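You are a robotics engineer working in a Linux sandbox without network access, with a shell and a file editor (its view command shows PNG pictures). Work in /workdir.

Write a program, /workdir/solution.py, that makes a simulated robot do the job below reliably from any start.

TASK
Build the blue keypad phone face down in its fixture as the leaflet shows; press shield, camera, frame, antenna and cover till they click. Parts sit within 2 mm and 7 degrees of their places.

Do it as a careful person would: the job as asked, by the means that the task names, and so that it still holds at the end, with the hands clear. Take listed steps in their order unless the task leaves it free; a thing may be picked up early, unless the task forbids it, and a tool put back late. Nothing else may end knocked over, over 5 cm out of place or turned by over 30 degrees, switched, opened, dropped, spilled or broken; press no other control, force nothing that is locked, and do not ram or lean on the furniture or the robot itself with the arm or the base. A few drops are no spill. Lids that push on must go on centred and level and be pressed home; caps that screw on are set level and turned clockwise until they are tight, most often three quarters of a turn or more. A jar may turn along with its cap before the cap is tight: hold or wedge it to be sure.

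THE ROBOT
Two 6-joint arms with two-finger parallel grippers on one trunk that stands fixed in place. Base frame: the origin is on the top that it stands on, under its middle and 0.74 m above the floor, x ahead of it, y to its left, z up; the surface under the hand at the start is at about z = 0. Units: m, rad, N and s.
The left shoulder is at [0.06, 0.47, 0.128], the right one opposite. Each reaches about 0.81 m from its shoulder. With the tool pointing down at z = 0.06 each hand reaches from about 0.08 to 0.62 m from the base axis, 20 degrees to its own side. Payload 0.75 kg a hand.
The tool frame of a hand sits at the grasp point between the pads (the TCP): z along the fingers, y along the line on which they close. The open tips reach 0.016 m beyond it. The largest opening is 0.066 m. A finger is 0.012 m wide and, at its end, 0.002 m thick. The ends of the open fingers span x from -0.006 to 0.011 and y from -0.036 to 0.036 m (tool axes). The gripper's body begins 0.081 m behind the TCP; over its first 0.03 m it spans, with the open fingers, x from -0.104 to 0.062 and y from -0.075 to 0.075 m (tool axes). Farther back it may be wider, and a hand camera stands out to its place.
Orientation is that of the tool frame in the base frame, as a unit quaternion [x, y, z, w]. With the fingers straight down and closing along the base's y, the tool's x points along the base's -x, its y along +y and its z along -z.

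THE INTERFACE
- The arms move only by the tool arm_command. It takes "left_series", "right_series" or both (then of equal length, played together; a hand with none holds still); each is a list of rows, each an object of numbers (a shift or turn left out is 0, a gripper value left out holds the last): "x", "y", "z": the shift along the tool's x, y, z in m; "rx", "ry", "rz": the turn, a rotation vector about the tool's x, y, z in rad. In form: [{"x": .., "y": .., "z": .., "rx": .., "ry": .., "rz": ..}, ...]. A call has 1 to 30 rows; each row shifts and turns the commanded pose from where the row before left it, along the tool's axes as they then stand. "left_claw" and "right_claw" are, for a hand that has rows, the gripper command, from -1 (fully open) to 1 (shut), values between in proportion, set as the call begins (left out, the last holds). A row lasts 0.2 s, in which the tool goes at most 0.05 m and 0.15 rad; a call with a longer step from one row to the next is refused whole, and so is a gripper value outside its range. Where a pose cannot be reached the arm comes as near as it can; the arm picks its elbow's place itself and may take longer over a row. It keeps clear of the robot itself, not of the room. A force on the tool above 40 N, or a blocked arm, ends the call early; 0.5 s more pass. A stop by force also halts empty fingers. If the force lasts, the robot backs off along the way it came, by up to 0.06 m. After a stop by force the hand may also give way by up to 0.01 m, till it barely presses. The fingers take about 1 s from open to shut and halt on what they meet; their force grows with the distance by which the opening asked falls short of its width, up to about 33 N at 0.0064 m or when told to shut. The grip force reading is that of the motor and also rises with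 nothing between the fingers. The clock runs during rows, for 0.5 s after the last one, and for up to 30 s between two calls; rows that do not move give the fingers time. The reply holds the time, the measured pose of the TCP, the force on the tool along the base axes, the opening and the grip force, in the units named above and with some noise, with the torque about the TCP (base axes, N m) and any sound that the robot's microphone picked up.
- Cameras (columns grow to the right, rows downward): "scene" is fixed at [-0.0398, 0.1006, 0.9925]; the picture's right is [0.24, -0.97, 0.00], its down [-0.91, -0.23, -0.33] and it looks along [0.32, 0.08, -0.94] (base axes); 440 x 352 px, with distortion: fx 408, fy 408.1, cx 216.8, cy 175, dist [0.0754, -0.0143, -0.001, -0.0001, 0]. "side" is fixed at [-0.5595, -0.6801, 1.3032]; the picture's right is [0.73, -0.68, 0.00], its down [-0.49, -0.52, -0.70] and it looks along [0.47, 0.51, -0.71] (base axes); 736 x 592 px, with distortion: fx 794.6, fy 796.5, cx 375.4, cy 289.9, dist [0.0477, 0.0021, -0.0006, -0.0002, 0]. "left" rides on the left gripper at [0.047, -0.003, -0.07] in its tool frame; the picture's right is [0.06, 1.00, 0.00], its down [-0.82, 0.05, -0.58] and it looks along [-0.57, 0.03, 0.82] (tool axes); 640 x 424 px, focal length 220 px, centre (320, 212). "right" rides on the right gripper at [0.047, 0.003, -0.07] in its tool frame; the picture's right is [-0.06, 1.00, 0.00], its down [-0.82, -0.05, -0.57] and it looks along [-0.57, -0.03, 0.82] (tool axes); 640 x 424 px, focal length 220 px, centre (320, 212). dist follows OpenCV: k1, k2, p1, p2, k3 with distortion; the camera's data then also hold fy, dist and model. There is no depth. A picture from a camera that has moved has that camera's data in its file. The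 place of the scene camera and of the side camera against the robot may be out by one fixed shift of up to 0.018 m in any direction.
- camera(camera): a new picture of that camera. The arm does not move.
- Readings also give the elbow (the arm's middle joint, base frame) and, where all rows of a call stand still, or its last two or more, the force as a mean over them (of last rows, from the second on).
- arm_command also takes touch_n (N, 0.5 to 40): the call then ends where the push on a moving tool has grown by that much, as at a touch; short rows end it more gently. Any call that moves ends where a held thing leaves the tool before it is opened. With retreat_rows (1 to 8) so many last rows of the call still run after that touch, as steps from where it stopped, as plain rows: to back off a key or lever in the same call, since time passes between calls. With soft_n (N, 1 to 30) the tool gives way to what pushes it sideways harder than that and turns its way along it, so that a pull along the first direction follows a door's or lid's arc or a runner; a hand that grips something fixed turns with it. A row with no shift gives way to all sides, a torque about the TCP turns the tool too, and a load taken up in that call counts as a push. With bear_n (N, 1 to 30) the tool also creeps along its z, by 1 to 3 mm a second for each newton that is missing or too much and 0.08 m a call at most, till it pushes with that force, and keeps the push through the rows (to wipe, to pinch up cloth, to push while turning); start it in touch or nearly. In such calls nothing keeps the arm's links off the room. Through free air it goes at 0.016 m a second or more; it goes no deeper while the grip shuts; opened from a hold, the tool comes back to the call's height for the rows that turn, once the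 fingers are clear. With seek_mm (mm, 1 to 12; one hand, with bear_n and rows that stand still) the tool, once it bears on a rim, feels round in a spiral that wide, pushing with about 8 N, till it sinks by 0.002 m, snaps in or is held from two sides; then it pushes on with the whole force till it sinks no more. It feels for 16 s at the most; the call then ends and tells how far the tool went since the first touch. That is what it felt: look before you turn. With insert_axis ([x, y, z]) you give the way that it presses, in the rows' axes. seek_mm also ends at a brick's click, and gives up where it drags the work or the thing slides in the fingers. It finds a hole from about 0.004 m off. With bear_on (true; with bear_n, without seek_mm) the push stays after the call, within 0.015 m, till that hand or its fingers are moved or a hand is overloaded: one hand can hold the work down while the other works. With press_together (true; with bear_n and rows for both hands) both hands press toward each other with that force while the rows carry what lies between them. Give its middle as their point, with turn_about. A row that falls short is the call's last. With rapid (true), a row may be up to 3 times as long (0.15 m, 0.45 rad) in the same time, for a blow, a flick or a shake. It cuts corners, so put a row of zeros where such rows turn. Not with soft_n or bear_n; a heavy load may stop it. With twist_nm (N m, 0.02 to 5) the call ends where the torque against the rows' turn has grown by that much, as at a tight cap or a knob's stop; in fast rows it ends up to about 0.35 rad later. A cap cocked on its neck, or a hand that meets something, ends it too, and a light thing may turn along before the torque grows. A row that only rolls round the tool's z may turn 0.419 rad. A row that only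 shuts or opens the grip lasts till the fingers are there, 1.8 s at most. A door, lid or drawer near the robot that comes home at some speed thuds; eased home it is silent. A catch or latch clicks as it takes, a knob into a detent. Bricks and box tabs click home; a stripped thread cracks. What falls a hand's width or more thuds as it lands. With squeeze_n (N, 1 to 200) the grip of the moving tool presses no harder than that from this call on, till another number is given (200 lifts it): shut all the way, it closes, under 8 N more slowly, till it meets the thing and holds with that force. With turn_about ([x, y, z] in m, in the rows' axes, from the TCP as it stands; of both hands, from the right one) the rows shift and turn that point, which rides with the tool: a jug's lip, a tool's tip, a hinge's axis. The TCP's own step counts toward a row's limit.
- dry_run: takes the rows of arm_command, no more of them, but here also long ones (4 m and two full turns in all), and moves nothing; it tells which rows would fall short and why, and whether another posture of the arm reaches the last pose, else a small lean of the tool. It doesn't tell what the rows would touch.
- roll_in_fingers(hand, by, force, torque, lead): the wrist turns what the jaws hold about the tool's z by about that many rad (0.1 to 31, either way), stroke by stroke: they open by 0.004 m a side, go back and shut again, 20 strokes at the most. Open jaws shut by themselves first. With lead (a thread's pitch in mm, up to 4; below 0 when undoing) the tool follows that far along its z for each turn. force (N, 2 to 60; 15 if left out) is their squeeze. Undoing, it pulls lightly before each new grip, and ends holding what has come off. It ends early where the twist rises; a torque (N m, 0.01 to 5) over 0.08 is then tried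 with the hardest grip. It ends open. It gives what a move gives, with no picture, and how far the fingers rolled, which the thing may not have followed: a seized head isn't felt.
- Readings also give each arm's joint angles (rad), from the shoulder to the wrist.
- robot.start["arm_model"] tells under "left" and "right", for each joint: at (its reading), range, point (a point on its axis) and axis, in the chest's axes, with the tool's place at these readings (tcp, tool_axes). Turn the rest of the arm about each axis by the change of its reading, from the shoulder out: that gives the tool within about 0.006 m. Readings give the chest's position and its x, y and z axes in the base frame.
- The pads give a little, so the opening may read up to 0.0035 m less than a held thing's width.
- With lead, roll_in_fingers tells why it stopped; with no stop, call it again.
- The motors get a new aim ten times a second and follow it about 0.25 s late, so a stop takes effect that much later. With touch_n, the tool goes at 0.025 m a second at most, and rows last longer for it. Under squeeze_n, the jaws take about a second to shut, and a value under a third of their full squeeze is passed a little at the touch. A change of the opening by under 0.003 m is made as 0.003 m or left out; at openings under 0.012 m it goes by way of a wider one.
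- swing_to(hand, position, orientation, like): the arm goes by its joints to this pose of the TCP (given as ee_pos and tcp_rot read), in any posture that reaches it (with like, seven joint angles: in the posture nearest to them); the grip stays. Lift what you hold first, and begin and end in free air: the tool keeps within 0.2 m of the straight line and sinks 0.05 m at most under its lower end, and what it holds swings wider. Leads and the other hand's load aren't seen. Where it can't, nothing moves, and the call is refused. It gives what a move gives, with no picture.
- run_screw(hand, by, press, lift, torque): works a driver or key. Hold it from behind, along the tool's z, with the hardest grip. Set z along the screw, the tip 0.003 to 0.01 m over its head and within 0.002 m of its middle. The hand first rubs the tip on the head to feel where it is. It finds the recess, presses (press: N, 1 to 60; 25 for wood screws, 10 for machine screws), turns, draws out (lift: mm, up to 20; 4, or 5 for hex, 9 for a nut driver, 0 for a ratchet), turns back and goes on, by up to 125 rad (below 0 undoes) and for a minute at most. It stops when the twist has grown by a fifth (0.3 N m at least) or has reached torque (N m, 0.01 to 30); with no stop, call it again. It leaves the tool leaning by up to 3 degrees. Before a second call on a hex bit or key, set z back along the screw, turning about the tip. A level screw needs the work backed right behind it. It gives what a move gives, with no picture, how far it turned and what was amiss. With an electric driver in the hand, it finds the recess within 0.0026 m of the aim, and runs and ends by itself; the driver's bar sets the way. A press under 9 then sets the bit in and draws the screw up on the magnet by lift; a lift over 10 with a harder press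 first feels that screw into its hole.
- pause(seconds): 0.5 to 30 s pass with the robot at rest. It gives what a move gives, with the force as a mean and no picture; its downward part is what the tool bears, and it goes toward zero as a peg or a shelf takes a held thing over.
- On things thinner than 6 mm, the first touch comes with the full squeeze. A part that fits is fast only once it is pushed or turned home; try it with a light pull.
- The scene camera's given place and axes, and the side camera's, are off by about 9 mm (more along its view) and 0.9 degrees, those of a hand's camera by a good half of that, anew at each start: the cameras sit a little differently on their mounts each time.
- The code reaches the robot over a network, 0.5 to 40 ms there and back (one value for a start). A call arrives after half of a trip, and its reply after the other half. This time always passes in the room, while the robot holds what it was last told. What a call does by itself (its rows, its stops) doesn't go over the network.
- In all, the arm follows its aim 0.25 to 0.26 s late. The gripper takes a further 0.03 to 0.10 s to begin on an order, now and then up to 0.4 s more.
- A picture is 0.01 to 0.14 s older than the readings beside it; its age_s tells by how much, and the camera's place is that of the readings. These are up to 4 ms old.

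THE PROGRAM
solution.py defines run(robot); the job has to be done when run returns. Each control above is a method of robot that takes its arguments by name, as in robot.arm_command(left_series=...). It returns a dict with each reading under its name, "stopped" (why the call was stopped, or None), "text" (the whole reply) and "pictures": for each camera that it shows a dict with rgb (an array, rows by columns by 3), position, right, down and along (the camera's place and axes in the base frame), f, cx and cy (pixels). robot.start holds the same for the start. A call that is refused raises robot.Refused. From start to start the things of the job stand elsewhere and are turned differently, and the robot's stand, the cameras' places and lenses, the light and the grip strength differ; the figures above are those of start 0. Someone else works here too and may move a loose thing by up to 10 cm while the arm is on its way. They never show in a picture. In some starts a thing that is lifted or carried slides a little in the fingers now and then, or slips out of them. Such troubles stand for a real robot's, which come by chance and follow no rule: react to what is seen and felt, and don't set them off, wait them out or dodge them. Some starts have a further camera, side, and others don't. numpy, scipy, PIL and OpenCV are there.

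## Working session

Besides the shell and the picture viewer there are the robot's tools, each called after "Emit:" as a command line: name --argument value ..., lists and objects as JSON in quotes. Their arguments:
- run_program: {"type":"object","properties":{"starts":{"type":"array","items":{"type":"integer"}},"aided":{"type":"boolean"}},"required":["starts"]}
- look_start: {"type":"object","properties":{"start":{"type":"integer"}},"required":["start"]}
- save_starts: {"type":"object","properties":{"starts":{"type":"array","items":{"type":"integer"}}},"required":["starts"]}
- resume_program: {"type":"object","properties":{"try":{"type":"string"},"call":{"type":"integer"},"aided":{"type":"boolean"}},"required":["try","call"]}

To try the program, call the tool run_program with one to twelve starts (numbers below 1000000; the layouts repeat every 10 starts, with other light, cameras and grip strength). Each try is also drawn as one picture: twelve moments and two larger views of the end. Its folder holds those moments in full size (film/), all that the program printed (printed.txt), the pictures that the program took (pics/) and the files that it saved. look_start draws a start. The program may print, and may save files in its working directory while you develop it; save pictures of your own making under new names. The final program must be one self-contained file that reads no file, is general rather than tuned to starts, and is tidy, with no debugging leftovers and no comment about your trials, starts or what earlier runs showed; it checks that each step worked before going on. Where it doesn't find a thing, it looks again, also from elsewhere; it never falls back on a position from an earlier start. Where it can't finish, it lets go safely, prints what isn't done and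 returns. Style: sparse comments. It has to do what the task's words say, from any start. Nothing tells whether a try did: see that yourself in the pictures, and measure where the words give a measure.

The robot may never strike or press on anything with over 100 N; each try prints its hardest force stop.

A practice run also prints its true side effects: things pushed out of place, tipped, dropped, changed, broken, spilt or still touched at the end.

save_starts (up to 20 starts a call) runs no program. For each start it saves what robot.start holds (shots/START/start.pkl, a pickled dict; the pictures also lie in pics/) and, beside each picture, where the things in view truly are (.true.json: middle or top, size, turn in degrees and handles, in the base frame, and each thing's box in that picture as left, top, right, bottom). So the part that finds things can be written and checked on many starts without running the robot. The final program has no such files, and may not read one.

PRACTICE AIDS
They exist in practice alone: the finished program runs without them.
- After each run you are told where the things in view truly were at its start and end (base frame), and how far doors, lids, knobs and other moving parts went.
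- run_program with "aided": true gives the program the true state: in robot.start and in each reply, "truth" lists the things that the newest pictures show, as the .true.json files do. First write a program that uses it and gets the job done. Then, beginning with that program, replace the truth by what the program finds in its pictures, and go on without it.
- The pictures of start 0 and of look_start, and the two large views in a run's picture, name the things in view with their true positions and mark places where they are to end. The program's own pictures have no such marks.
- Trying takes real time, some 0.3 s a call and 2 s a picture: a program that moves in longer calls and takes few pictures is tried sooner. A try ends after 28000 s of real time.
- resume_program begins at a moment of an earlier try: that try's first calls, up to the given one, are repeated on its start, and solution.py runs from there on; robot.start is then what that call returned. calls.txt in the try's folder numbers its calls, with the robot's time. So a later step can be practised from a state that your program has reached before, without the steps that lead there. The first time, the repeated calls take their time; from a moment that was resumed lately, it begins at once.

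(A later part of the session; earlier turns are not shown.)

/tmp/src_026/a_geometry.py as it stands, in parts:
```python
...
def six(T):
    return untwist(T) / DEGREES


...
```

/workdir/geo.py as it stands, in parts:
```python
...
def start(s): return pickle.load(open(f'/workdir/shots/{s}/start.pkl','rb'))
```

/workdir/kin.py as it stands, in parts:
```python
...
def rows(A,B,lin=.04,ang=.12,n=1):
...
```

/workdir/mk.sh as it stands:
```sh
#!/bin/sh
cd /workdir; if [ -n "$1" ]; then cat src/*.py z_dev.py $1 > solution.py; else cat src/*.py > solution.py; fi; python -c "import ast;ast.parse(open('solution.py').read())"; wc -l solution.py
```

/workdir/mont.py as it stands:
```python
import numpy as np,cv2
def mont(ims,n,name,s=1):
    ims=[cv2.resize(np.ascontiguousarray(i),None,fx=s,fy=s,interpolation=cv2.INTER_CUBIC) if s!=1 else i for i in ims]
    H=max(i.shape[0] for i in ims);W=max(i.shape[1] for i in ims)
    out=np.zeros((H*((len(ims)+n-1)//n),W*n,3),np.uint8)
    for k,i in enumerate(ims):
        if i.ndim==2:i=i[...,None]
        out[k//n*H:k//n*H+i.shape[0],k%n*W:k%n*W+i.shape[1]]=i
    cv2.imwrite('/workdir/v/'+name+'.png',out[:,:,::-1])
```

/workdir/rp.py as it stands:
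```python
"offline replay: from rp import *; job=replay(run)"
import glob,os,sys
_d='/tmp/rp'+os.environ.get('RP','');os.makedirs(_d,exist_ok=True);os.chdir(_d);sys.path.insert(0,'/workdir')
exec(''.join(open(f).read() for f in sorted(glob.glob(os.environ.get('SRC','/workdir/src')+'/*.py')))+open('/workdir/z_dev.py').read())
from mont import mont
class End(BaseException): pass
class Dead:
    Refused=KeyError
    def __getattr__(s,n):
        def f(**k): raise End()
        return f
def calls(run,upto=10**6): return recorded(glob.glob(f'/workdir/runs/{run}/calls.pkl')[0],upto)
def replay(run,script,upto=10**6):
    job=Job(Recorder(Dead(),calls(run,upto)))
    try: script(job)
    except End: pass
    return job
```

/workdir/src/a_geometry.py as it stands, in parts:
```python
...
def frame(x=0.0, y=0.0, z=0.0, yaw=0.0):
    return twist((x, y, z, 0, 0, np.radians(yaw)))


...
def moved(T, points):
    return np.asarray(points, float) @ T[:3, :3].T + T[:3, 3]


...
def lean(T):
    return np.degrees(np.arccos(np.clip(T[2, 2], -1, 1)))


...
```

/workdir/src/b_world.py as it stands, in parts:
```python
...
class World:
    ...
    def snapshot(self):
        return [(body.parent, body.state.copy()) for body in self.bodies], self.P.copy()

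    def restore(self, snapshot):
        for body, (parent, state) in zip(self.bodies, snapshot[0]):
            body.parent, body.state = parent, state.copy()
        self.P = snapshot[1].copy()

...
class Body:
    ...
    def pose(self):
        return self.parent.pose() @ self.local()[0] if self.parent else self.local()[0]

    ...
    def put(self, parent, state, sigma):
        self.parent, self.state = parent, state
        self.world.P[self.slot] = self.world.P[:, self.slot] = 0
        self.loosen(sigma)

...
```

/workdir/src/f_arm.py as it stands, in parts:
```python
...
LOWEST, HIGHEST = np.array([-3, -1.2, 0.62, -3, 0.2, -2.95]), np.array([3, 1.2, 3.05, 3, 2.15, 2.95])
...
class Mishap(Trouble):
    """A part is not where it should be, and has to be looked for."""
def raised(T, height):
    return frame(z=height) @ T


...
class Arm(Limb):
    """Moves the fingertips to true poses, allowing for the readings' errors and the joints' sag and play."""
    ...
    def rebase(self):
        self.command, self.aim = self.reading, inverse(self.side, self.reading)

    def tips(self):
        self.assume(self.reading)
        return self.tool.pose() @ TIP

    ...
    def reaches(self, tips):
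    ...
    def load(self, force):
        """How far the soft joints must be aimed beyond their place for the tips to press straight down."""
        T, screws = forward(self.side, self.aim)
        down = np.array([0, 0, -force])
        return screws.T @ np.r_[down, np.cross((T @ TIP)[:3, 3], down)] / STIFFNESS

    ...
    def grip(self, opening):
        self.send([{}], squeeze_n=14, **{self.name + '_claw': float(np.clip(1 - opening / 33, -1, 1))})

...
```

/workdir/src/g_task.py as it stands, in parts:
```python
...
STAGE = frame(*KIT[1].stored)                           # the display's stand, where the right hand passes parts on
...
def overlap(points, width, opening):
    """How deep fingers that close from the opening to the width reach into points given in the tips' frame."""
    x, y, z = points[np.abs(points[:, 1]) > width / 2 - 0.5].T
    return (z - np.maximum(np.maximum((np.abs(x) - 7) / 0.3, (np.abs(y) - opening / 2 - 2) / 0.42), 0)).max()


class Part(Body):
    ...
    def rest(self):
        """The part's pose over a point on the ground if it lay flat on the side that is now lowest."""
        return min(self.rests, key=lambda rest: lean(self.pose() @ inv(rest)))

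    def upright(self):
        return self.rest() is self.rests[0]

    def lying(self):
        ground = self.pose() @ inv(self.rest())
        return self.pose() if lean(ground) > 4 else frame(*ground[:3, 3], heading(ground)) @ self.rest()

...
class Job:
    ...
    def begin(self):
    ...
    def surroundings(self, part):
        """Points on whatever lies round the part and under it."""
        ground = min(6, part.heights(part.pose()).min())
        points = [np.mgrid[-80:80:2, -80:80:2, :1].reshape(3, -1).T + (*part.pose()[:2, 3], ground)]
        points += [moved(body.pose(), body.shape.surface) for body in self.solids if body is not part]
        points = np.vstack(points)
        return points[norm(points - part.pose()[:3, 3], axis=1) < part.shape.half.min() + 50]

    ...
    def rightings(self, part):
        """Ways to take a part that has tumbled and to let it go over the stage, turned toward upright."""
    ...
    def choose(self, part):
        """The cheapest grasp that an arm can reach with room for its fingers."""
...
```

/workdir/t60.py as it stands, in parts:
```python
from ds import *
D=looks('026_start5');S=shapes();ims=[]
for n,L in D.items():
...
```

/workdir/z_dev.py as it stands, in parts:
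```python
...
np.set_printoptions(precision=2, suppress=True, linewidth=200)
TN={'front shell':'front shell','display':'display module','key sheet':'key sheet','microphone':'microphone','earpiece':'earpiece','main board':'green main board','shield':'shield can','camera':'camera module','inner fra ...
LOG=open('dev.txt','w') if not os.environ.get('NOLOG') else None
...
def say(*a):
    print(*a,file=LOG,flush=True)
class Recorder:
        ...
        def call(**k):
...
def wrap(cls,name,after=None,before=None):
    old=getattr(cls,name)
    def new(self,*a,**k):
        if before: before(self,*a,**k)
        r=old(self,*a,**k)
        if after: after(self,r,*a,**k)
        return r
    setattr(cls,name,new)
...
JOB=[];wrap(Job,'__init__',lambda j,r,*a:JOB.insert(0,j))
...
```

```bash
cd /workdir && cat > t61.py <<'EOF'
from rp import *
import time
job=replay('026_start5',lambda j:j.begin())
print(job.left.robot.n)
for a in (job.left,job.right): a.reaches=(lambda a:lambda tips:all(((LOWEST < q) & (q < HIGHEST)).all() for q in map(a.joints_for, (tips, raised(tips, 25)))))(a)
for p in job.parts.values():
    t=time.time();g=job.choose(p);print(p.kind.name,p.chunky,g.arm.name,six(g.pose),g.width,g.opening,g.floor,'%.1fs'%(time.time()-t))
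B=job.boards['large'].pose()
for name in ('microphone','camera','torch','motor','ringer','antenna','earpiece'):
    p=job.parts[name];s=job.world.snapshot()
    for k in range(1,6):
        p.put(None,frame(330,40,6,-54)@p.rests[k],np.zeros(6))
        t=time.time()
        try:
            g=job.choose(p);print(name,k,g.arm.name,six(inv(frame(330,40,6,-54))@p.pose()@g.pose),'w %.1f'%g.width,'lean after %.0f'%lean(g.seat),six(inv(STAGE)@g.seat@g.pose),'%.1fs'%(time.time()-t))
        except Trouble as e: print(name,k,e)
    job.world.restore(s)
EOF
python -W ignore t61.py
```

```text
32
front shell False left [0.  0.  2.5 0.  0.  0. ] 56.0 66.0 0.0 0.1s
display False left [0.  0.  1.2 0.  0.  0. ] 36.0 46.0 1.8 0.0s
key sheet False left [ 0.   0.   2.6  0.   0.  90. ] 55.0 65.0 3.7 0.1s
microphone True left [2.2 0.  1.8 0.  0.  0. ] 12.0 22.0 5.5 0.0s
earpiece True left [-2.2  0.   1.8  0.   0.   0. ] 16.0 26.0 5.5 0.0s
main board False left [ 8.5  0.  -1.2  0.   0.   0. ] 44.0 54.0 7.2 0.0s
shield False right [  0.    0.    0.9   0.    0.  180. ] 30.0 40.0 0 0.1s
camera True right [  0.   0.   3.   0.   0. 180.] 12.0 22.0 0 0.0s
inner frame False left [0.  0.  2.8 0.  0.  0. ] 56.0 66.0 0.0 0.1s
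torch True right [  0.    0.    2.5   0.    0.  180. ] 12.0 22.0 0 0.0s
motor True right [  0.    0.    2.4   0.    0.  180. ] 12.0 22.0 0 0.1s
ringer True left [0.  0.  2.6 0.  0.  0. ] 20.0 30.0 9.4 0.1s
battery False right [  0.    0.    2.2   0.    0.  180. ] 40.0 50.0 0 0.0s
antenna True left [ 0.    0.    2.99  0.   -7.    0.  ] 42.0 52.0 9.58747737362059 0.0s
back cover False left [0. 0. 3. 0. 0. 0.] 56.0 66.0 0.0 0.1s
microphone 1 left [ -0.     0.17   3.71 -25.85  25.85  87.28] w 7.0 lean after 103 [ -0.    -1.72   6.84  34.4  -34.4   85.15] 0.7s
microphone 2 left [  0.     0.21   3.78 -25.85  25.85  87.28] w 3.8 lean after 90 [ 0.03 -0.    5.98 -0.   -0.    0.  ] 0.7s
microphone 3 left [  0.    4.    3.5  -0.    0.  -90. ] w 7.0 lean after 46 [ -0.    -1.14   1.06  34.4  -34.4   85.15] 0.8s
microphone 4 left [ -0.     0.13   3.65 -25.85  25.85  87.28] w 3.8 lean after 90 [ 0.03  0.    5.83 -0.   -0.    0.  ] 0.8s
microphone 5 left [ -0.    -0.     5.95 -25.85  25.85  87.28] w 7.0 lean after 13 [ -0.     0.05   3.19  34.4  -34.4   85.15] 0.7s
camera 1 left [ -0.     0.     5.11 -25.85  25.85  87.28] w 12.0 lean after 103 [ -0.     0.05   6.18  34.4  -34.4   85.15] 0.8s
camera 2 left [ -0.    -0.     4.89 -14.13  14.13  89.19] w 10.3 lean after 90 [ 0.34 -0.    6.26 -0.    0.    0.  ] 0.8s
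camera 3 left [ -0.     4.     4.89  14.13  14.13 -89.19] w 12.0 lean after 28 [ -0.    -0.9    3.32  34.4  -34.4   85.15] 0.7s
camera 4 left [ -0.     0.     4.89 -14.13  14.13  89.19] w 10.3 lean after 90 [ 0.34  0.    6.26 -0.    0.    0.  ] 0.8s
camera 5 left [ -0.     0.     5.95 -25.85  25.85  87.28] w 12.0 lean after 13 [ -0.     0.05   6.36  34.4  -34.4   85.15] 0.8s
torch 1 left [ -0.     0.17   3.71 -25.85  25.85  87.28] w 8.0 lean after 103 [ -0.    -0.65   6.84  34.4  -34.4   85.15] 0.8s
torch 2 left [ -0.    -0.     3.95 -25.85  25.85  87.28] w 6.0 lean after 90 [ 0.03  0.    6.18 -0.   -0.    0.  ] 0.7s
torch 3 left [  0.    4.    3.5  -0.    0.  -90. ] w 8.0 lean after 46 [ -0.    -1.14   1.83  34.4  -34.4   85.15] 0.8s
torch 4 left [  0.     0.     3.95 -25.85  25.85  87.28] w 6.0 lean after 90 [ 0.03  0.    6.18 -0.   -0.    0.  ] 0.8s
torch 5 left [ -0.     0.     5.95 -25.85  25.85  87.28] w 8.0 lean after 13 [ -0.     0.05   4.27  34.4  -34.4   85.15] 0.7s
motor 1 left [ -0.     0.17   3.71 -25.85  25.85  87.28] w 12.0 lean after 103 [ -0.    -1.09   6.84  34.4  -34.4   85.15] 0.7s
motor 2 left [ -0.    -0.     5.95 -25.85  25.85  87.28] w 5.1 lean after 90 [ 0.03  0.    5.95 -0.   -0.    0.  ] 0.8s
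motor 3 left [ -0.     4.     4.89  14.13  14.13 -89.19] w 12.0 lean after 28 [ -0.    -0.9    1.02  34.4  -34.4   85.15] 0.8s
motor 4 left [ -0.     0.     5.95 -25.85  25.85  87.28] w 5.1 lean after 90 [ 0.03  0.    5.95 -0.   -0.    0.  ] 0.7s
motor 5 left [ -0.     0.     5.95 -25.85  25.85  87.28] w 12.0 lean after 13 [ -0.     0.05   3.83  34.4  -34.4   85.15] 0.8s
ringer 1 left [ -0.     0.16   3.69 -25.85  25.85  87.28] w 20.0 lean after 103 [ -0.    -0.73  10.72  34.4  -34.4   85.15] 0.8s
ringer 2 right [  4.    -0.    10.08  54.13  -0.   171.67] w 20.0 lean after 81 [ -0.    -3.96   9.79  34.4  -34.4   85.15] 0.7s
ringer 3 left [  0.     0.     9.95  25.85  25.85 -87.28] w 20.0 lean after 13 [  0.     0.05   5.07  34.4  -34.4   85.15] 0.7s
ringer 4 right [ 4.    0.    9.95 -0.   33.    0.  ] w 20.0 lean after 13 [  0.     0.95   8.97  34.4  -34.4   85.15] 0.8s
ringer 5 left [ -0.    -0.     9.95 -25.85  25.85  87.28] w 20.0 lean after 13 [  0.     0.05   5.07  34.4  -34.4   85.15] 0.8s
antenna 1 right [ 0.21  0.    3.77 -0.   33.    0.  ] w 42.0 lean after 103 [ -0.    -0.8    6.41  34.4  -34.4   85.15] 0.7s
antenna 2 right [  4.    -0.     4.39  28.16  -0.   177.78] w 42.0 lean after 64 [ -0.    -3.11   3.47  34.4  -34.4   85.15] 0.7s
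antenna 3 left [  0.     0.    20.95  25.85  25.85 -87.28] w 11.0 lean after 13 [ -0.     0.05   7.54  34.4  -34.4   85.15] 0.8s
antenna 4 right [ 4.    0.    5.45 -0.   33.    0.  ] w 42.0 lean after 13 [ -0.     0.95   7.95  34.4  -34.4   85.15] 0.8s
antenna 5 left [ -0.    -0.    20.95 -25.85  25.85  87.28] w 11.0 lean after 13 [ -0.     0.05   7.54  34.4  -34.4   85.15] 0.7s
earpiece 1 left [ -0.     0.17   3.71 -25.85  25.85  87.28] w 8.0 lean after 103 [ -0.    -1.72   8.79  34.4  -34.4   85.15] 0.7s
earpiece 2 left [  0.    -0.     2.89 -14.13  14.13  89.19] w 3.8 lean after 90 [ 0.34 -0.    4.79 -0.    0.    0.  ] 0.7s
earpiece 3 left [  0.     4.     7.95  25.85  25.85 -87.28] w 8.0 lean after 13 [ -0.    -0.85  -0.25  34.4  -34.4   85.15] 0.7s
earpiece 4 right [  4.46  -0.     4.74  54.13  -0.   171.67] w 16.0 lean after 19 [ -0.     0.75   7.56  28.19  28.19 -86.76] 0.7s
earpiece 5 left [ -0.    -0.     7.95 -25.85  25.85  87.28] w 8.0 lean after 13 [ -0.     0.05   3.64  34.4  -34.4   85.15] 0.7s
```

```bash
cd /workdir && cat > t62.py <<'EOF'
from rp import *
import time
job=replay('026_start5',lambda j:j.begin())
print(six(job.boards['small'].pose()@STAGE),six(job.boards['small'].pose()),six(job.boards['large'].pose()))
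for a in (job.left,job.right): a.reaches=(lambda a:lambda tips:all(((LOWEST < q) & (q < HIGHEST)).all() for q in map(a.joints_for, (tips, raised(tips, 25)))))(a)
p=job.parts['microphone']
for k in (2,4):
    p.put(None,frame(330,40,6,-54)@p.rests[k],np.zeros(6))
    around=job.surroundings(p)
    for c,g in sorted(job.rightings(p),key=lambda o:o[0])[:200]:
        a,b=g.arm.reaches(p.lying()@g.pose),g.arm.reaches(g.holder.pose()@g.seat@g.pose)
        if a and b: print(k,'%.1f'%c,g.arm.name,six(p.rest()@g.pose),g.width,'%.0f'%lean(g.seat),'%.1f'%overlap(moved(inv(p.lying()@g.pose),around),g.width,g.width+5))
EOF
python -W ignore t62.py | head -50
```

```text
[246.87  25.32  13.25  -0.02   0.08 -89.89] [346.12 -31.74   6.11  -0.02   0.08 -92.89] [346.41 351.78   5.92  -0.21  -0.08 -98.11]
2 -4.4 left [  0.     0.     3.58   0.   -35.     0.  ] 12.0 19 10.1
2 -4.3 left [  0.     0.     3.58   0.   -35.     0.  ] 12.0 19 10.1
2 -4.1 left [  0.     0.     3.58   0.   -35.     0.  ] 12.0 19 10.1
2 -4.1 left [  0.     0.     2.39   0.   -18.     0.  ] 12.0 36 10.3
2 -4.0 left [  0.     0.     2.39   0.   -18.     0.  ] 12.0 36 10.3
2 -3.8 left [  0.     0.     2.39   0.   -18.     0.  ] 12.0 36 10.3
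2 -3.4 left [  4.     0.     3.58   0.   -35.     0.  ] 12.0 19 12.4
2 -3.4 left [ -4.     0.     3.58   0.   -35.     0.  ] 12.0 19 7.8
2 -3.4 right [  0.   0.   1.   0.   0. 180.] 12.0 46 10.0
2 -3.3 right [  0.   0.   1.   0.   0. 180.] 12.0 46 10.0
2 -3.3 left [  4.     0.     3.58   0.   -35.     0.  ] 12.0 19 12.4
2 -3.3 left [ -4.     0.     3.58   0.   -35.     0.  ] 12.0 19 7.8
2 -3.2 left [0. 0. 1. 0. 0. 0.] 12.0 54 10.0
2 -3.1 left [  4.     0.     3.58   0.   -35.     0.  ] 12.0 19 12.4
2 -3.1 left [ -4.     0.     3.58   0.   -35.     0.  ] 12.0 19 7.8
2 -3.1 left [0. 0. 1. 0. 0. 0.] 12.0 54 10.0
2 -3.1 left [  4.     0.     2.39   0.   -18.     0.  ] 12.0 36 11.2
2 -3.1 left [ -4.     0.     2.39   0.   -18.     0.  ] 12.0 36 9.1
2 -3.0 left [  4.     0.     2.39   0.   -18.     0.  ] 12.0 36 11.2
2 -3.0 left [ -4.     0.     2.39   0.   -18.     0.  ] 12.0 36 9.1
2 -2.9 left [0. 0. 1. 0. 0. 0.] 12.0 54 10.0
2 -2.9 left [ -4.     0.     3.45 -51.12   0.   172.59] 12.0 13 7.9
2 -2.8 left [ -4.     0.     3.45 -51.12   0.   172.59] 12.0 13 7.9
2 -2.8 left [ -4.     0.     3.45 -51.12   0.   172.59] 12.0 13 7.9
2 -2.8 left [  4.     0.     2.39   0.   -18.     0.  ] 12.0 36 11.2
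2 -2.8 left [ -4.     0.     2.39   0.   -18.     0.  ] 12.0 36 9.1
2 -2.6 right [0. 0. 1. 0. 0. 0.] 12.0 54 10.0
2 -2.4 right [0. 0. 1. 0. 0. 0.] 12.0 54 10.0
2 -2.4 right [  4.  -0.   1.   0.   0. 180.] 12.0 46 10.0
2 -2.3 right [  4.  -0.   1.   0.   0. 180.] 12.0 46 10.0
2 -2.2 left [4. 0. 1. 0. 0. 0.] 12.0 54 10.0
2 -2.2 left [-4.  0.  1.  0.  0.  0.] 12.0 54 10.0
2 -2.1 left [4. 0. 1. 0. 0. 0.] 12.0 54 10.0
2 -2.1 left [-4.  0.  1.  0.  0.  0.] 12.0 54 10.0
2 -1.9 left [4. 0. 1. 0. 0. 0.] 12.0 54 10.0
2 -1.9 left [-4.  0.  1.  0.  0.  0.] 12.0 54 10.0
2 -1.6 right [4. 0. 1. 0. 0. 0.] 12.0 54 10.0
2 -1.6 right [-4.  0.  1.  0.  0.  0.] 12.0 54 10.0
2 -1.4 right [4. 0. 1. 0. 0. 0.] 12.0 54 10.0
2 -1.4 right [-4.  0.  1.  0.  0.  0.] 12.0 54 10.0
2 -1.4 right [  0.     0.     2.39  28.16  -0.   177.78] 12.0 64 8.9
2 -1.4 right [  0.     0.     2.39  28.16  -0.   177.78] 12.0 64 8.9
2 -1.1 left [ 0.    0.    2.39  0.   18.    0.  ] 12.0 72 8.9
2 -1.0 left [ 0.    0.    2.39  0.   18.    0.  ] 12.0 72 8.9
2 -0.8 left [ 0.    0.    2.39  0.   18.    0.  ] 12.0 72 8.9
2 -0.6 right [ 0.    0.    2.39  0.   18.    0.  ] 12.0 72 8.9
2 -0.4 right [ 0.    0.    2.39  0.   18.    0.  ] 12.0 72 8.9
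2 -0.4 right [ -4.     0.     2.39  28.16  -0.   177.78] 12.0 64 10.1
2 -0.4 right [  4.    -0.     2.39  28.16  -0.   177.78] 12.0 64 7.6
```

```bash
cd /workdir && cat > x5.py <<'EOF'
plain_run=run
DROP=dict(microphone=2,earpiece=2,camera=2,torch=2,motor=2,ringer=1,antenna=1,shield=1)
RNG=[None]
_send=Arm.send
def send(arm,rows,**k):
    p=arm.held
    if p and getattr(arm,'travelling',0) and DROP.get(p.kind.name,0)>0 and len(rows)>4 and p.upright():
        DROP[p.kind.name]-=1
        n=RNG[0].integers(1,len(rows)-2)
        if n>2: _send(arm,rows[:n-2])
        arm.held=None
        _send(arm,rows[max(n-2,0):n+1],**{arm.name+'_claw':float(np.clip(1-(p.width+4)/33,-1,1))})
        arm.rebase();arm.grip(0);arm.held=p
        say('#### DROP',p.kind.name,arm.robot.n,arm.tips()[:3,3])
        raise Mishap('dropped')
    return _send(arm,rows,**k)
Arm.send=send
wrap(Arm,'travel',lambda a,*x:setattr(a,'travelling',0),lambda a,*x:setattr(a,'travelling',1))
_install=Job.install
def install(job,part):
    try: _install(job,part)
    except Trouble as e:
        say('#### FAILED',e);print('FAILED',e)
        job.left.held=job.right.held=None
        if part.kind.board=='large': raise
        part.kind.hides=();job.lost.add(part)
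def install2(job,part):
    job.lost=getattr(job,'lost',set())
    if part not in job.lost: install(job,part)
Job.install=install2
def run(robot):
    RNG[0]=np.random.default_rng(int(robot.start['pictures']['left']['rgb'].sum())%100000)
    plain_run(Recorder(robot));say('END',JOB[0].left.robot.n,'cpu %.0f'%time.process_time())
EOF
cat sm.py; cat lg.sh; cat crop.py; ./mk.sh x5.py
```

```text
import sys,re,glob
def vec(s): return [float(x) for x in s.split()]
def vs(l): return [vec(x) for x in re.findall(r'\[([^\]]*)\]',l)]
f=lambda v,n=3:' '.join('%.1f'%x for x in v[:n]).replace('-0.0','0').replace('0.0','0')
want=sys.argv[2] if len(sys.argv)>2 else ''
for d in sorted(glob.glob(f'/workdir/runs/{sys.argv[1]}*')):
    print('==',d.split('/')[-1],open(d+'/printed.txt').read().strip().splitlines()[-1:][0][:100] if open(d+'/printed.txt').read().strip() else '');steps=[];parts=[]
    for l in open(d+'/dev.txt'):
        w=l.split()
        if w and w[0].isupper() and w[0].isalpha(): steps.append([l,[]])
        elif steps: steps[-1][1].append(l)
    for head,ls in steps:
        w=head.split();names=re.findall(r"'([^']*)'",head)
        if w[0]=='END': print(head.strip());continue
        part=names[-1]
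        if w[0]=='INSTALL': parts.append([part[:6]+' '+w[1]]);continue
        looks=[]
        for a,b in zip(ls,ls[1:]):
            if a.startswith('  look') and 'tips->part' in b:
                m=re.search(re.escape(part[:6].strip())+r' +([\d.]+)/',a);looks.append((m.group(1) if m else '  -',vs(b)))
        tries='+'.join(l.split()[3]+('' if 'True' in l else '!') for l in ls if l.startswith('  settle'))
        o='%s%s %s m%s'%(w[0][:4],'r' if names[0]=='right' else '',tries,','.join(m[2:] for m,_ in looks))
        if looks and w[0]=='PICK': o+=' g['+f(looks[-1][1][0][:3:2])+']'
        if looks and w[0]=='PLACE':
            g0,g1=prev,looks[-1][1][0]
            if max(abs(a-b) for a,b in zip(g0[:3],g1[:3]))>.7 or max(abs(a-b) for a,b in zip(g0[3:5],g1[3:5]))>2: o+=' SLID['+f(g1,5)+']'
            for l in ls:
                if l.startswith('  release') and names[0]=='left': o+=' r['+f(vs(l)[0])+'] F%.0f'%vs(l)[1][2]
        if looks and w[0]=='SEATED': o+=' ['+f(looks[-1][1][1],6)+']'+(' T['+f(looks[-1][1][3])+']' if len(looks[-1][1])>3 else '')
        if w[0]=='PRESS': o+=' '+' '.join(b.split()[2]+'N' for a,b in zip(ls,ls[1:]) if 'snap' in a)
        if w[0]=='SEEK': o='SEEK@'+w[1]+' '+' '.join(l.split()[2] for l in ls if l.startswith('  sight') and len(l.split())>3)
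        if looks: prev=looks[-1][1][0]
        o+=''.join(' !!'+l[4:60].strip() for l in ls if l.startswith('  ! ') and not re.search('snap|stops so far[^,]*, the hardest at \d+ N.\]|every row|fall short|left the tool',l))
        o+=''.join(' ##'+re.sub(' +',' ',l[2:130].strip()) for l in ls if l.startswith('# '))
        parts[-1].append(o)
    for p in parts:
        s=' | '.join(p)
        if re.search(want,s): print(s)
#!/bin/sh
# lg.sh run from-call to-call
awk -v a=$2 -v b=$3 '{ if ($2 ~ /^[0-9]+$/) n=$2; if (n>=a && n<=b) print }' /workdir/runs/$1/dev.txt | grep -v 'stops so far: [0-9]*, the hardest at [0-9]* N.\]$' | sed 's/  */ /g; s/\[ /[/g' | cut -c1-${4:-170}
"crop.py name part cols half run:call... : picture and rendering round a part"
from ds import *
S=shapes();name,part,cols,half=sys.argv[1],sys.argv[2],int(sys.argv[3]),float(sys.argv[4]);ims=[];D={}
for a in sys.argv[5:]:
    run,n=a.split(':')
    if run not in D: D[run]=looks(run)
    L=D[run][int(n)];w,pic,B=scene(L,S,sorted(set(L['bodies'])|{part}))
    T=pic.seen_pose(B[part]);c=moved(T,(0,0,S[part].top/2));u,v=pic.project(c);r=half*pic.f/c[2];s=75/r
    M=np.array([[s,0,75-s*u],[0,s,75-s*v]]);im=cv2.warpAffine(pic.rgb,M,(150,150),flags=cv2.INTER_CUBIC)
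    big=Picture.__new__(Picture);big.__dict__=dict(pic.__dict__);big.f=pic.f*s;big.centre=pic.centre*s+M[:,2];big.size=np.array([150,150])
    col,own,k,_=render(big,list(B.values()),2);mod=np.full((150,150,3),200,np.float32);mod[k[1]:k[1]+len(col),k[0]:k[0]+col.shape[1]]=col
    mod[big.fingers()>0]=45
    o=np.uint8(255*(np.clip(np.vstack([im,mod]),0,255)/255)**.65);cv2.putText(o,a[4:].replace('start',''),(2,12),0,.4,(255,0,255),1);ims.append(o)
mont(ims,cols,name)
1608 solution.py
```

Emit:
run_program --starts '[20]' --aided true

```text
start 20: the program ran to its end; ended at 1586 s after 860 calls; force stops 0; side effects: none; picture: runs/028_start20/film.png
truly, at the start (base frame, m): front shell middle [0.216, 0.339, 0.018], turned -75.0 degrees; green main board middle [0.298, 0.358, 0.015], turned -79.0 degrees; display module middle [0.109, 0.008, 0.015], turned -88.0 degrees; key sheet middle [0.108, -0.084, 0.016], turned -94.0 degrees; earpiece middle [0.178, 0.021, 0.015], turned -91.0 degrees; microphone middle [0.177, -0.023, 0.015], turned -91.0 degrees; ringer speaker middle [0.238, 0.016, 0.016], turned -91.0 degrees; vibration motor middle [0.237, -0.04, 0.016], turned -91.0 degrees; torch lamp middle [0.236, -0.09, 0.016], turned -91.0 degrees; white battery middle [0.306, -0.073, 0.016], turned -88.0 degrees; shield can middle [0.176, -0.073, 0.015], turned -87.0 degrees; camera module middle [0.175, -0.121, 0.018], turned -91.0 degrees; inner frame middle [0.38, 0.377, 0.011], turned -76.0 degrees; antenna block middle [0.308, 0.015, 0.016], turned -94.0 degrees; back cover middle [0.462, 0.396, 0.011], turned -78.0 degrees; parts board middle [0.211, -0.045, 0.007], turned -91.0 degrees
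truly, at the end (base frame, m): front shell middle [0.31, 0.17, 0.013], turned -90.0 degrees; green main board middle [0.31, 0.171, 0.016], turned -90.0 degrees; display module middle [0.31, 0.141, 0.012], turned -90.0 degrees; key sheet middle [0.31, 0.197, 0.011], turned -90.0 degrees; earpiece middle [0.31, 0.112, 0.012], turned -90.0 degrees; microphone middle [0.246, 0.102, 0.002], turned -119.0 degrees; ringer speaker middle [0.298, 0.142, 0.023], turned -83.0 degrees; vibration motor middle [0.324, 0.142, 0.023], turned -59.0 degrees; torch lamp middle [0.211, -0.09, 0.012], turned -164.0 degrees; white battery middle [0.31, 0.187, 0.023], turned -90.0 degrees; shield can middle [0.193, -0.044, 0.008], turned -88.0 degrees; camera module middle [0.147, -0.068, 0.011], turned -91.0 degrees; inner frame middle [0.31, 0.17, 0.018], turned -90.0 degrees; antenna block middle [0.31, 0.227, 0.023], turned -90.0 degrees; back cover middle [0.31, 0.17, 0.025], turned -90.0 degrees; parts board middle [0.339, 0.368, 0.007], turned -77.0 degrees
truly, parts that move: brown mailer left wall top turns from 90 (shut) to 0 (open) degrees: 0 at the start, 0 to 0 on the way, 0 at the end; brown mailer left front ear turns from 90 (shut) to 0 (open) degrees: -0 at the start, -0 to -0 on the way, -0 at the end
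dropped: looking for it
dropped: looking for it
FAILED the microphone was not found lying right way up
dropped: looking for it
dropped: looking for it
the main board slipped out of the fingers: looking for it
dropped: looking for it
FAILED the shield was not found lying right way up
dropped: looking for it
FAILED the right arm was stopped on its way
dropped: looking for it
FAILED the right arm was stopped on its way
dropped: looking for it
dropped: looking for it
dropped: looking for it
the battery slipped out of the fingers: looking for it
dropped: looking for it
Not fitted: microphone, shield, camera, torch.
```

```bash
cd /workdir && grep -n -E "####|SEEK|sightings|^# |INSTALL|choose" runs/028_start20/dev.txt | sed 's/  */ /g' | cut -c1-230 | head -150
```

```text
54:INSTALL 38 t=67 ['front shell']
56: choose left [0. 0. 2.5 0. 0. 0. ] 56.0 66.0 0.0
99:INSTALL 65 t=108 ['display']
100: choose left [0. 0. 1.2 0. 0. 0. ] 36.0 46.0 1.8
144:INSTALL 92 t=145 ['key sheet']
145: choose left [ 0. 0. 2.6 0. 0. 90. ] 55.0 65.0 3.7
184:INSTALL 115 t=178 ['microphone']
185: choose left [2.2 0. 1.8 0. 0. 0. ] 12.0 22.0 5.5
213:#### DROP microphone 135 [253.77 112.8 43.94]
214:# dropped
215:SEEK 135 t=206 ['microphone']
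218: sightings 138 0.08(263 163 11 179) 0.08(263 163 11 -1) 0.07(263 163 7 0) 0.07(263 163 7 -180) true (array([210., 26., 6.]), -138.0, 0)
220: sightings 140 0.30(213 28 7 -141) 0.17(212 32 12 61) 0.07(262 234 12 179) 0.05(214 43 14 -25) true (array([210., 26., 6.]), -138.0, 0)
222: sightings 142 0.20(213 26 10 -179) 0.06(245 25 5 -117) 0.04(182 23 9 -90) 0.04(245 24 7 -156) true (array([210., 26., 6.]), -138.0, 0)
245:# confirm True 0.86 [213.2 25.9 5.6] -138 lean 0 true [210. 26. 6.] -138.0 0
246: choose left [2.2 0. 1.8 0. 0. 0. ] 12.0 22.0 5.5
265:#### DROP microphone 161 [287.59 176.13 41.75]
266:# dropped
267:SEEK 161 t=270 ['microphone']
270: sightings 164 0.02(264 167 7 -180) 0.01(290 180 38 -99) 0.01(289 62 11 -179) 0.00(293 58 9 92) true (array([246., 102., 0.]), -119.0, 0)
272: sightings 166 0.03(286 263 11 -77) 0.03(281 263 12 -78) 0.03(252 127 11 -24) 0.02(250 118 9 178) true (array([246., 102., 0.]), -119.0, 0)
274: sightings 168 0.03(298 21 10 -80) 0.02(297 20 9 -103) 0.01(297 21 10 -127) 0.01(289 136 12 -128) true (array([246., 102., 0.]), -119.0, 0)
276: sightings 170 0.06(252 283 7 -93) 0.05(313 298 7 -74) 0.05(313 265 9 -85) 0.05(278 188 6 -88) true (array([246., 102., 0.]), -119.0, 0)
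278: sightings 172 0.08(190 194 13 92) 0.07(231 245 13 -177) 0.06(231 247 11 -44) 0.04(288 180 41 -100) true (array([246., 102., 0.]), -119.0, 0)
280: sightings 174 0.04(343 65 12 -11) 0.02(339 179 13 -87) 0.01(339 176 13 -89) 0.00(342 174 8 -166) true (array([246., 102., 0.]), -119.0, 0)
282: sightings 176 0.04(258 118 10 -24) 0.03(255 113 6 -115) 0.03(341 181 13 -88) 0.01(287 179 42 -101) true (array([246., 102., 0.]), -119.0, 0)
284: sightings 178 0.08(254 292 8 -9) 0.06(350 262 11 94) 0.03(263 125 10 -24) 0.03(291 179 38 -104) true (array([246., 102., 0.]), -119.0, 0)
286: sightings 180 0.08(226 163 9 3) 0.06(226 163 7 -12) 0.06(226 163 7 168) 0.06(227 164 9 -165) true (array([246., 102., 0.]), -119.0, 0)
287:#### FAILED the microphone was not found lying right way up
288:INSTALL 180 t=342 ['earpiece']
289: choose left [-2.2 0. 1.8 0. 0. 0. ] 16.0 26.0 5.5
308:#### DROP earpiece 192 [209.52 42.13 44.56]
309:# dropped
310:SEEK 192 t=362 ['earpiece']
313: sightings 195 0.35(180 20 11 -92) 0.15(175 21 5 -7) 0.15(175 21 5 173) 0.13(186 -61 13 91) true (array([177., 20., 13.]), -93.0, 0)
315: sightings 197 0.13(210 38 46 -95) 0.10(298 17 8 -89) 0.10(186 -61 13 101) 0.09(242 21 7 -88) true (array([177., 20., 13.]), -93.0, 0)
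318: sightings 200 0.16(294 -92 8 0) 0.16(294 -92 8 -180) 0.15(294 -65 7 1) 0.15(294 -65 7 -179) true (array([177., 20., 13.]), -93.0, 0)
350:# confirm True 0.88 [180.2 20.5 12.7] -93 lean 0 true [177. 20. 13.] -93.0 0
351: choose left [-2.2 0. 1.8 0. 0. 0. ] 16.0 26.0 5.5
375:#### DROP earpiece 223 [207.59 41.86 42.71]
376:# dropped
377:SEEK 223 t=446 ['earpiece']
380: sightings 226 0.30(180 19 11 -93) 0.14(187 -61 13 96) 0.11(295 -45 14 -177) 0.11(315 -43 15 86) true (array([178., 19., 13.]), -93.0, 0)
382: sightings 228 0.10(187 -61 13 107) 0.10(173 -60 8 -82) 0.10(173 -61 11 98) 0.10(211 40 42 -94) true (array([178., 19., 13.]), -93.0, 0)
385: sightings 231 0.16(294 -62 7 -5) 0.15(113 -11 15 -114) 0.15(294 -92 9 -0) 0.15(294 -92 9 180) true (array([178., 19., 13.]), -93.0, 0)
413:# confirm True 0.89 [180.7 20.1 12.9] -94 lean 0 true [178. 19. 13.] -93.0 0
414: choose left [-2.2 0. 1.8 0. 0. 0. ] 16.0 26.0 5.5
460:INSTALL 267 t=541 ['display']
469:INSTALL 271 t=546 ['key sheet']
478:INSTALL 275 t=551 ['earpiece']
487:INSTALL 279 t=556 ['main board']
488: choose left [ 8.5 0. -1.2 0. 0. 0. ] 44.0 54.0 7.2
512:# the main board slipped out of the fingers
513:SEEK 294 t=580 ['main board']
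516: sightings 297 0.59(304 295 13 -81) 0.18(301 316 11 -81) 0.17(295 349 9 100) 0.17(295 348 8 100) true (array([300., 295., 13.]), -81.0, 1)
527:# confirm True 0.80 [303.5 295.7 15.1] -81 lean 1 true [300. 295. 13.] -81.0 1
528: choose left [ 8.5 0. -1.2 0. 0. 0. ] 44.0 54.0 7.2
567:INSTALL 326 t=624 ['shield']
568: choose left [0. 0. 0.9 0. 0. 0. ] 30.0 40.0 1.0
587:#### DROP shield 339 [245.69 43.66 42.73]
588:# dropped
589:SEEK 339 t=642 ['shield']
592: sightings 342 0.38(116 13 11 -90) 0.35(306 -45 22 -89) 0.27(247 42 44 -91) 0.27(297 -42 23 -88) true (array([193., -44., 6.]), -88.0, 0)
594: sightings 344 0.20(247 45 38 -86) 0.13(300 25 22 -94) 0.10(300 28 22 4) 0.10(300 28 22 -176) true (array([193., -44., 6.]), -88.0, 0)
597: sightings 347 0.26(314 -53 21 -89) 0.25(314 -50 21 -123) 0.25(317 -53 18 178) 0.25(307 -43 17 -172) true (array([193., -44., 6.]), -88.0, 0)
608:# confirm False 0.41 [115.8 11.1 9.7] -91 lean 5 true [193. -44. 6.] -88.0 0
619:# confirm False 0.39 [309.5 -51.1 14.9] -89 lean 10 true [193. -44. 6.] -88.0 0
630:# confirm False 0.23 [249.2 46.1 42.6] -91 lean 3 true [193. -44. 6.] -88.0 0
632: sightings 370 0.12(270 64 25 179) 0.12(275 65 7 178) 0.12(275 62 26 -91) 0.12(275 65 6 -2) true (array([193., -44., 6.]), -88.0, 0)
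634: sightings 372 0.25(189 -16 22 -52) 0.19(189 -18 24 -147) 0.17(186 -18 21 -125) 0.15(192 -23 9 -127) true (array([193., -44., 6.]), -88.0, 0)
636: sightings 374 0.24(306 -27 19 -89) 0.14(313 -50 8 -88) 0.12(296 63 9 -1) 0.12(296 63 9 179) true (array([193., -44., 6.]), -88.0, 0)
646:# confirm False 0.19 [190.1 -16.2 22.6] -51 lean 7 true [193. -44. 6.] -88.0 0
658:# confirm False 0.33 [306.5 -28.3 17.6] -87 lean 1 true [193. -44. 6.] -88.0 0
668:# confirm False 0.21 [194.7 -24. 11.1] -133 lean 6 true [193. -44. 6.] -88.0 0
670: sightings 396 0.27(244 41 33 -90) 0.20(235 23 21 -126) 0.18(234 17 8 -105) 0.18(236 19 16 -106) true (array([193., -44., 6.]), -88.0, 0)
672: sightings 398 0.14(307 27 20 -92) 0.11(243 42 38 -84) 0.09(238 11 8 -38) 0.08(300 73 19 -92) true (array([193., -44., 6.]), -88.0, 0)
675: sightings 401 0.17(180 -52 4 7) 0.17(180 -52 4 -173) 0.15(183 -60 5 -25) 0.15(183 -49 7 -146) true (array([193., -44., 6.]), -88.0, 0)
686:# confirm False 0.25 [243.6 41.6 32.8] -90 lean 13 true [193. -44. 6.] -88.0 0
696:# confirm False 0.24 [231.5 20.3 19.3] -127 lean 4 true [193. -44. 6.] -88.0 0
707:# confirm False 0.41 [308.4 -50.8 19.3] -3 lean 6 true [193. -44. 6.] -88.0 0
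708:#### FAILED the shield was not found lying right way up
709:INSTALL 421 t=823 ['camera']
710: choose right [ 0. 0. 3. 0. 0. 180.] 12.0 22.0 0
730:#### DROP camera 435 [109.43 9.57 40.77]
731:# dropped
732:SEEK 435 t=843 ['camera']
735: sightings 438 0.45(150 -68 5 -91) 0.21(232 20 17 80) 0.18(10 -6 7 -78) 0.14(234 19 19 133) true (array([147., -69., 6.]), -91.0, 0)
743:#### FAILED the right arm was stopped on its way
744:INSTALL 442 t=863 ['main board']
754:INSTALL 447 t=870 ['inner frame']
755: choose left [0. 0. 2.8 0. 0. 0. ] 56.0 66.0 0.0
807:INSTALL 479 t=915 ['torch']
808: choose right [ 0. 0. 2.5 0. 0. 180. ] 12.0 22.0 0
835:#### DROP torch 499 [158.51 -27.94 42.68]
836:# dropped
837:SEEK 499 t=942 ['torch']
841: sightings 503 0.17(207 -49 10 -178) 0.15(134 10 13 104) 0.13(231 17 13 -86) 0.11(138 11 13 107) true (array([212., -91., 6.]), -164.0, 90)
843: sightings 505 0.30(137 12 11 15) 0.26(135 10 10 158) 0.26(137 12 12 -174) 0.23(37 -43 5 -146) true (array([212., -91., 6.]), -164.0, 90)
847: sightings 509 0.22(218 -87 15 120) 0.20(218 -85 15 149) 0.16(153 -148 8 -43) 0.13(153 -148 8 180) true (array([212., -91., 6.]), -164.0, 90)
878:# confirm False 0.22 [134.9 12.7 12.8] -174 lean 179 true [212. -91. 6.] -164.0 90
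886:#### FAILED the right arm was stopped on its way
887:INSTALL 520 t=1007 ['motor']
888: choose left [0. 0. 2.4 0. 0. 0. ] 12.0 22.0 9.4
908:#### DROP motor 534 [285.14 50.93 43.28]
909:# dropped
910:SEEK 534 t=1028 ['motor']
913: sightings 537 0.64(287 -27 5 -91) 0.60(286 -17 17 -91) 0.15(247 24 16 89) 0.14(249 32 26 90) true (array([284., -27., 6.]), -54.0, 0)
942:# confirm True 0.76 [287.1 -25.9 6.6] -91 lean 0 true [284. -26. 6.] -54.0 0
943: choose left [ 0. 0. 2.89 0. -7. 0. ] 12.0 22.0 9.887477373620591
970:#### DROP motor 563 [306.25 44.06 39.3 ]
971:# dropped
972:SEEK 563 t=1084 ['motor']
975: sightings 566 0.19(247 20 15 89) 0.17(261 26 30 -3) 0.16(254 17 14 -57) 0.14(183 23 14 89) true (array([286., -26., 6.]), -57.0, 0)
977: sightings 568 0.57(290 -27 6 -91) 0.38(287 -4 22 -91) 0.19(294 -43 16 89) 0.16(247 20 14 89) true (array([286., -26., 6.]), -57.0, 0)
993:# confirm False 0.25 [290.4 -28.2 5.4] -91 lean 6 true [243. -26. 6.] -56.0 0
1013:# confirm False 0.31 [288. -11.1 21.5] 89 lean 168 true [243. -26. 6.] -56.0 0
1044:# confirm False 0.55 [245.3 22. 10.5] -91 lean 3 true [243. -26. 6.] -56.0 0
1046: sightings 592 0.25(301 39 13 89) 0.20(296 40 25 89) 0.15(325 138 30 89) 0.07(323 -44 11 -91) true (array([243., -26., 6.]), -56.0, 0)
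1048: sightings 594 0.74(244 -20 14 -91) 0.73(247 -26 6 -91) 0.18(243 26 13 60) 0.14(244 24 14 89) true (array([243., -26., 6.]), -56.0, 0)
1075:# confirm True 0.83 [246.5 -25.2 6.7] -91 lean 0 true [243. -26. 6.] -56.0 0
1076: choose left [0. 0. 2.4 0. 0. 0. ] 12.0 22.0 9.4
1128:INSTALL 633 t=1238 ['ringer']
1129: choose left [0. 0. 2.6 0. 0. 0. ] 20.0 30.0 9.4
1148:#### DROP ringer 646 [287.5 113.96 42.23]
1149:# dropped
1150:SEEK 646 t=1256 ['ringer']
1153: sightings 649 0.21(312 -23 30 89) 0.17(300 142 24 -90) 0.15(195 32 27 -90) 0.11(295 -6 29 -0) true (array([239., 17., 13.]), -83.0, 0)
1155: sightings 651 0.51(243 29 21 -91) 0.13(246 45 32 89) 0.13(244 21 15 89) 0.10(326 121 21 -91) true (array([239., 17., 13.]), -83.0, 0)
1174:# confirm True 0.87 [242.7 18.6 14.3] -91 lean 0 true [239. 17. 13.] -83.0 0
1175: choose left [0. 0. 2.6 0. 0. 0. ] 20.0 30.0 9.4
1214:INSTALL 680 t=1317 ['battery']
1215: choose right [ 0. 0. 2.2 0. 0. 180. ] 40.0 50.0 0
1244:# the battery slipped out of the fingers
1245:SEEK 699 t=1346 ['battery']
1248: sightings 702 0.44(107 17 13 -87) 0.37(98 15 9 -86) 0.33(106 22 13 92) 0.33(106 22 13 92) true (array([104., 16., 13.]), -87.0, 0)
1259:# confirm True 0.82 [107.3 17.1 13.6] -87 lean 0 true [104. 16. 13.] -87.0 0
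1260: choose left [0. 0. 2.2 0. 0. 0. ] 40.0 50.0 6.8
1299:INSTALL 731 t=1392 ['antenna']
1300: choose left [0. 0. 2.5 0. 0. 0. ] 42.0 52.0 9.1
1320:#### DROP antenna 744 [310.62 92.82 43.37]
1321:# dropped
1322:SEEK 744 t=1410 ['antenna']
1325: sightings 747 0.64(312 31 6 -105) 0.63(311 34 10 -108) 0.39(312 31 12 75) 0.27(309 38 24 74) true (array([309., 30., 6.]), -105.0, 0)
1352:# confirm True 0.88 [311.8 31. 7.2] -105 lean 0 true [309. 30. 6.] -105.0 0
1353: choose left [0. 0. 2.5 0. 0. 0. ] 42.0 52.0 9.1
1412:INSTALL 790 t=1490 ['motor']
1422:INSTALL 795 t=1495 ['ringer']
1431:INSTALL 799 t=1500 ['battery']
1440:INSTALL 803 t=1505 ['back cover']
1441: choose left [0. 0. 3. 0. 0. 0.] 56.0 66.0 0.0
```

```bash
cd /workdir && cat mont.py ds.py; ls runs/028_start20/pics | head -5; ls runs/028_start20/ov | head -3; sed -n 730,743p runs/028_start20/dev.txt | cut -c1-260; sed -n 878,886p runs/028_start20/dev.txt | cut -c1-260; sed -n 508,513p runs/028_start20/dev.txt | cut -c1-200;  sed -n 1240,1245p runs/028_start20/dev.txt | cut -c1-200
```

```text
import numpy as np,cv2
def mont(ims,n,name,s=1):
    ims=[cv2.resize(np.ascontiguousarray(i),None,fx=s,fy=s,interpolation=cv2.INTER_CUBIC) if s!=1 else i for i in ims]
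    H=max(i.shape[0] for i in ims);W=max(i.shape[1] for i in ims)
    out=np.zeros((H*((len(ims)+n-1)//n),W*n,3),np.uint8)
    for k,i in enumerate(ims):
        if i.ndim==2:i=i[...,None]
        out[k//n*H:k//n*H+i.shape[0],k%n*W:k%n*W+i.shape[1]]=i
    cv2.imwrite('/workdir/v/'+name+'.png',out[:,:,::-1])
"recorded pictures with the filter's poses"
from rp import *
def looks(run):
    d={}
    with open(f'/workdir/runs/{run}/poses.pkl','rb') as f:
        while True:
            try: r=pickle.load(f)
            except EOFError: break
            d[r[0]]=dict(n=r[0],arm=r[1],cam=r[2],tool=r[3],opening=r[4],poses=r[5],bodies=r[6])
    for i,c in enumerate(calls(run)):
        if i in d: d[i]['shot']=list(c[2]['pictures'].values())[0]
    return d
def top(L,pose,box,z,s=4,gamma=.6):
    x,y=np.meshgrid(np.arange(box[0],box[1],1/s),np.arange(box[3],box[2],-1/s))
    p=moved(inv(L['cam'])@pose,np.stack([x,y,np.full_like(x,z)],-1));sh=L['shot']
    g=np.float32(p[...,:2]/np.maximum(p[...,2:],5)*sh['f']+(sh['cx']-.5,sh['cy']-.5))
    im=cv2.remap(sh['rgb'],g,None,cv2.INTER_CUBIC);return np.uint8(255*(im/255)**gamma)
def grid(im,box,s,step=10,col=(255,0,0)):
    for x in range(int(np.ceil(box[0]/step))*step,int(box[1]),step):
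        for y in range(int(np.ceil(box[2]/step))*step,int(box[3]),step):
            cv2.circle(im,(int((x-box[0])*s),int((box[3]-y)*s)),1 if x or y else 3,col,-1)
    return im
class Fake:
    def __init__(s,L,world):
        s.opening=L['opening'];s.reading=np.eye(4);s.name=L['arm']
        s.tool=Body(world,None,L['tool'],(.2,.2,.2,.05,.05,.05));s.camera=Body(world,s.tool,inv(L['tool'])@L['cam'],(.05,)*3+(.02,)*3)
    def assume(s,r): pass
def shapes():
    S={k.name:Shape(k.model) for k in KIT};S['fixture']=Shape(fixture_model(),MAT);S['small']=Shape(stands_model('small'));return S
def scene(L,S,names=None):
    w=World();pic=Picture(L['shot'],Fake(L,w))
    B={n:Body(w,None,L['poses'][n].copy(),(.3,.3,.3,.3,.3,.5),S[n]) for n in names or L['bodies']}
    return w,pic,B
000_left.json
000_left.png
000_right.json
000_right.png
000_scene.json
0003.jpg
0006.jpg
0009.jpg
#### DROP camera 435 [109.43   9.57  40.77]
# dropped
SEEK 435 t=843 ['camera']
  go 436 t=846 True [ 260. -390.  140.] [ 1.97  6.62  1.2   1.31 -0.8  -0.41]
  go 437 t=850 True [155.49  -5.22  55.69] [-2.99 -3.49 -0.15  0.98 -0.07 -0.05]
  sightings 438 0.45(150 -68 5 -91) 0.21(232 20 17 80) 0.18(10 -6 7 -78) 0.14(234 19 19 133) true (array([147., -69.,   6.]), -91.0, 0)
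  go 439 t=857 True [330. 340. 150.] [ 3.19  5.24  0.71 -1.12 -0.29  0.02]
  ! 440 None ["right hand out of reach, approached as far as the arm can: row 12 (row 12: the arm would meet the robot's body; short by 0.013 m and 0.0 rad)"]
  go 440 t=860 False [140.53 -46.29  38.74] [ 1.82 -5.8   6.59 -0.35  0.21  0.26]
  ! 441 None ["right hand out of reach, approached as far as the arm can: row 4 (row 4: the arm would meet the robot's body; short by 0.014 m and 0.0 rad)"]
  go 441 t=861 False [140.53 -46.29  38.74] [ 2.59 -5.65 11.78 -0.44  0.38 -0.12]
  ! 442 None ["right hand out of reach, approached as far as the arm can: row 6 (row 6: the arm would meet the robot's body; short by 0.01 m and 0.0 rad)"]
  go 442 t=863 False [140.53 -46.29  38.74] [-1.12 -4.58  5.71 -0.46  0.36  0.56]
#### FAILED the right arm was stopped on its way
# confirm False 0.22 [134.9  12.7  12.8] -174 lean 179 true [212. -91.   6.] -164.0 90
  go 517 t=1001 True [330. 340. 150.] [ 1.71  1.83 -0.19 -1.63 -0.28 -0.11]
  ! 518 None ["right hand out of reach, approached as far as the arm can: row 13 (row 13: the arm would meet the robot's body; short by 0.015 m and 0.017 rad)"]
  go 518 t=1004 False [140.27 -19.92  37.38] [ 2.4  -6.61  9.8  -0.67  0.24 -0.08]
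  ! 519 None ["right hand out of reach, approached as far as the arm can: row 4 (row 4: the arm would meet the robot's body; short by 0.014 m and 0.0 rad)"]
  go 519 t=1005 False [140.27 -19.92  37.38] [ 2.53 -8.63 13.12 -0.43 -0.51 -0.62]
  ! 520 None ["right hand out of reach, approached as far as the arm can: row 6 (row 6: the arm would meet the robot's body; short by 0.016 m and 0.0 rad)"]
  go 520 t=1007 False [140.27 -19.92  37.38] [-0.03 -7.33 13.43 -0.56  0.56  0.1 ]
#### FAILED the right arm was stopped on its way
      tips->part [-8.54  0.06  2.5  -0.19  0.18 -0.19] seat->part [-188.22  -14.     -1.19    0.35   -0.05   10.92] open 43.3 F [ 3.07 -1.86 -0.34] true [-4.08 -0.41 -0.15] -79.0 0
  go 293 t=578 True [302.6  350.    30.67] [-0.26 -1.49 -0.82 -0.17 -0.3   0.02]
PLACE 293 t=578 ['left', 'main board']
  ! 294 stopped in row 6 (left hand): the held thing left the tool; the commanded pose is now the measured one ['stopped in row 6 (left hand): the held thing left the tool; the commanded pose is now t
# the main board slipped out of the fingers
SEEK 294 t=580 ['main board']
  look 697 r stands 0.86/121 torch 0.21/98 batter 0.77/195
      tips->part [ -1.02   0.01  -2.25   1.41  -0.5  179.8 ] seat->part [ 178.95 -199.62   -1.74   -0.95   -1.39    2.  ] open 39.3 F [ 0.5  7.6 -2.7] true [-3.01 -0.93 -1.73] -88.0 1
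  go 698 t=1342 True [112.36  10.91  16.33] [ 0.57  1.39  0.11 -0.18  0.1  -0.14]
  ! 699 stopped in row 12 (right hand): the held thing left the tool; the commanded pose is now the measured one ['stopped in row 12 (right hand): the held thing left the tool; the commanded pose is n
# the battery slipped out of the fingers
SEEK 699 t=1346 ['battery']
```

```bash
cd /workdir && cat > show.py <<'EOF'
"show.py name cols run call... : raw pictures"
import sys,pickle,glob,cv2,numpy as np
from mont import mont
name,cols,run=sys.argv[1],int(sys.argv[2]),sys.argv[3];want=list(map(int,sys.argv[4:]));ims={}
with open(glob.glob(f'/workdir/runs/{run}/calls.pkl')[0],'rb') as f:
    pickle.load(f)
    for n in range(1,max(want)+1):
        c,k,r=pickle.load(f)
        if n in want:
            im=cv2.imdecode(next(iter(r['pictures'].values()))['rgb'],1);im=np.uint8(255*(im/255)**.75);cv2.putText(im,str(n),(4,16),0,.6,(255,0,255),2);ims[n]=im
mont([ims[n] for n in want],cols,name)
EOF
python show.py a 2 028_start20 164 168 342 372
```

```text
(no output)
```

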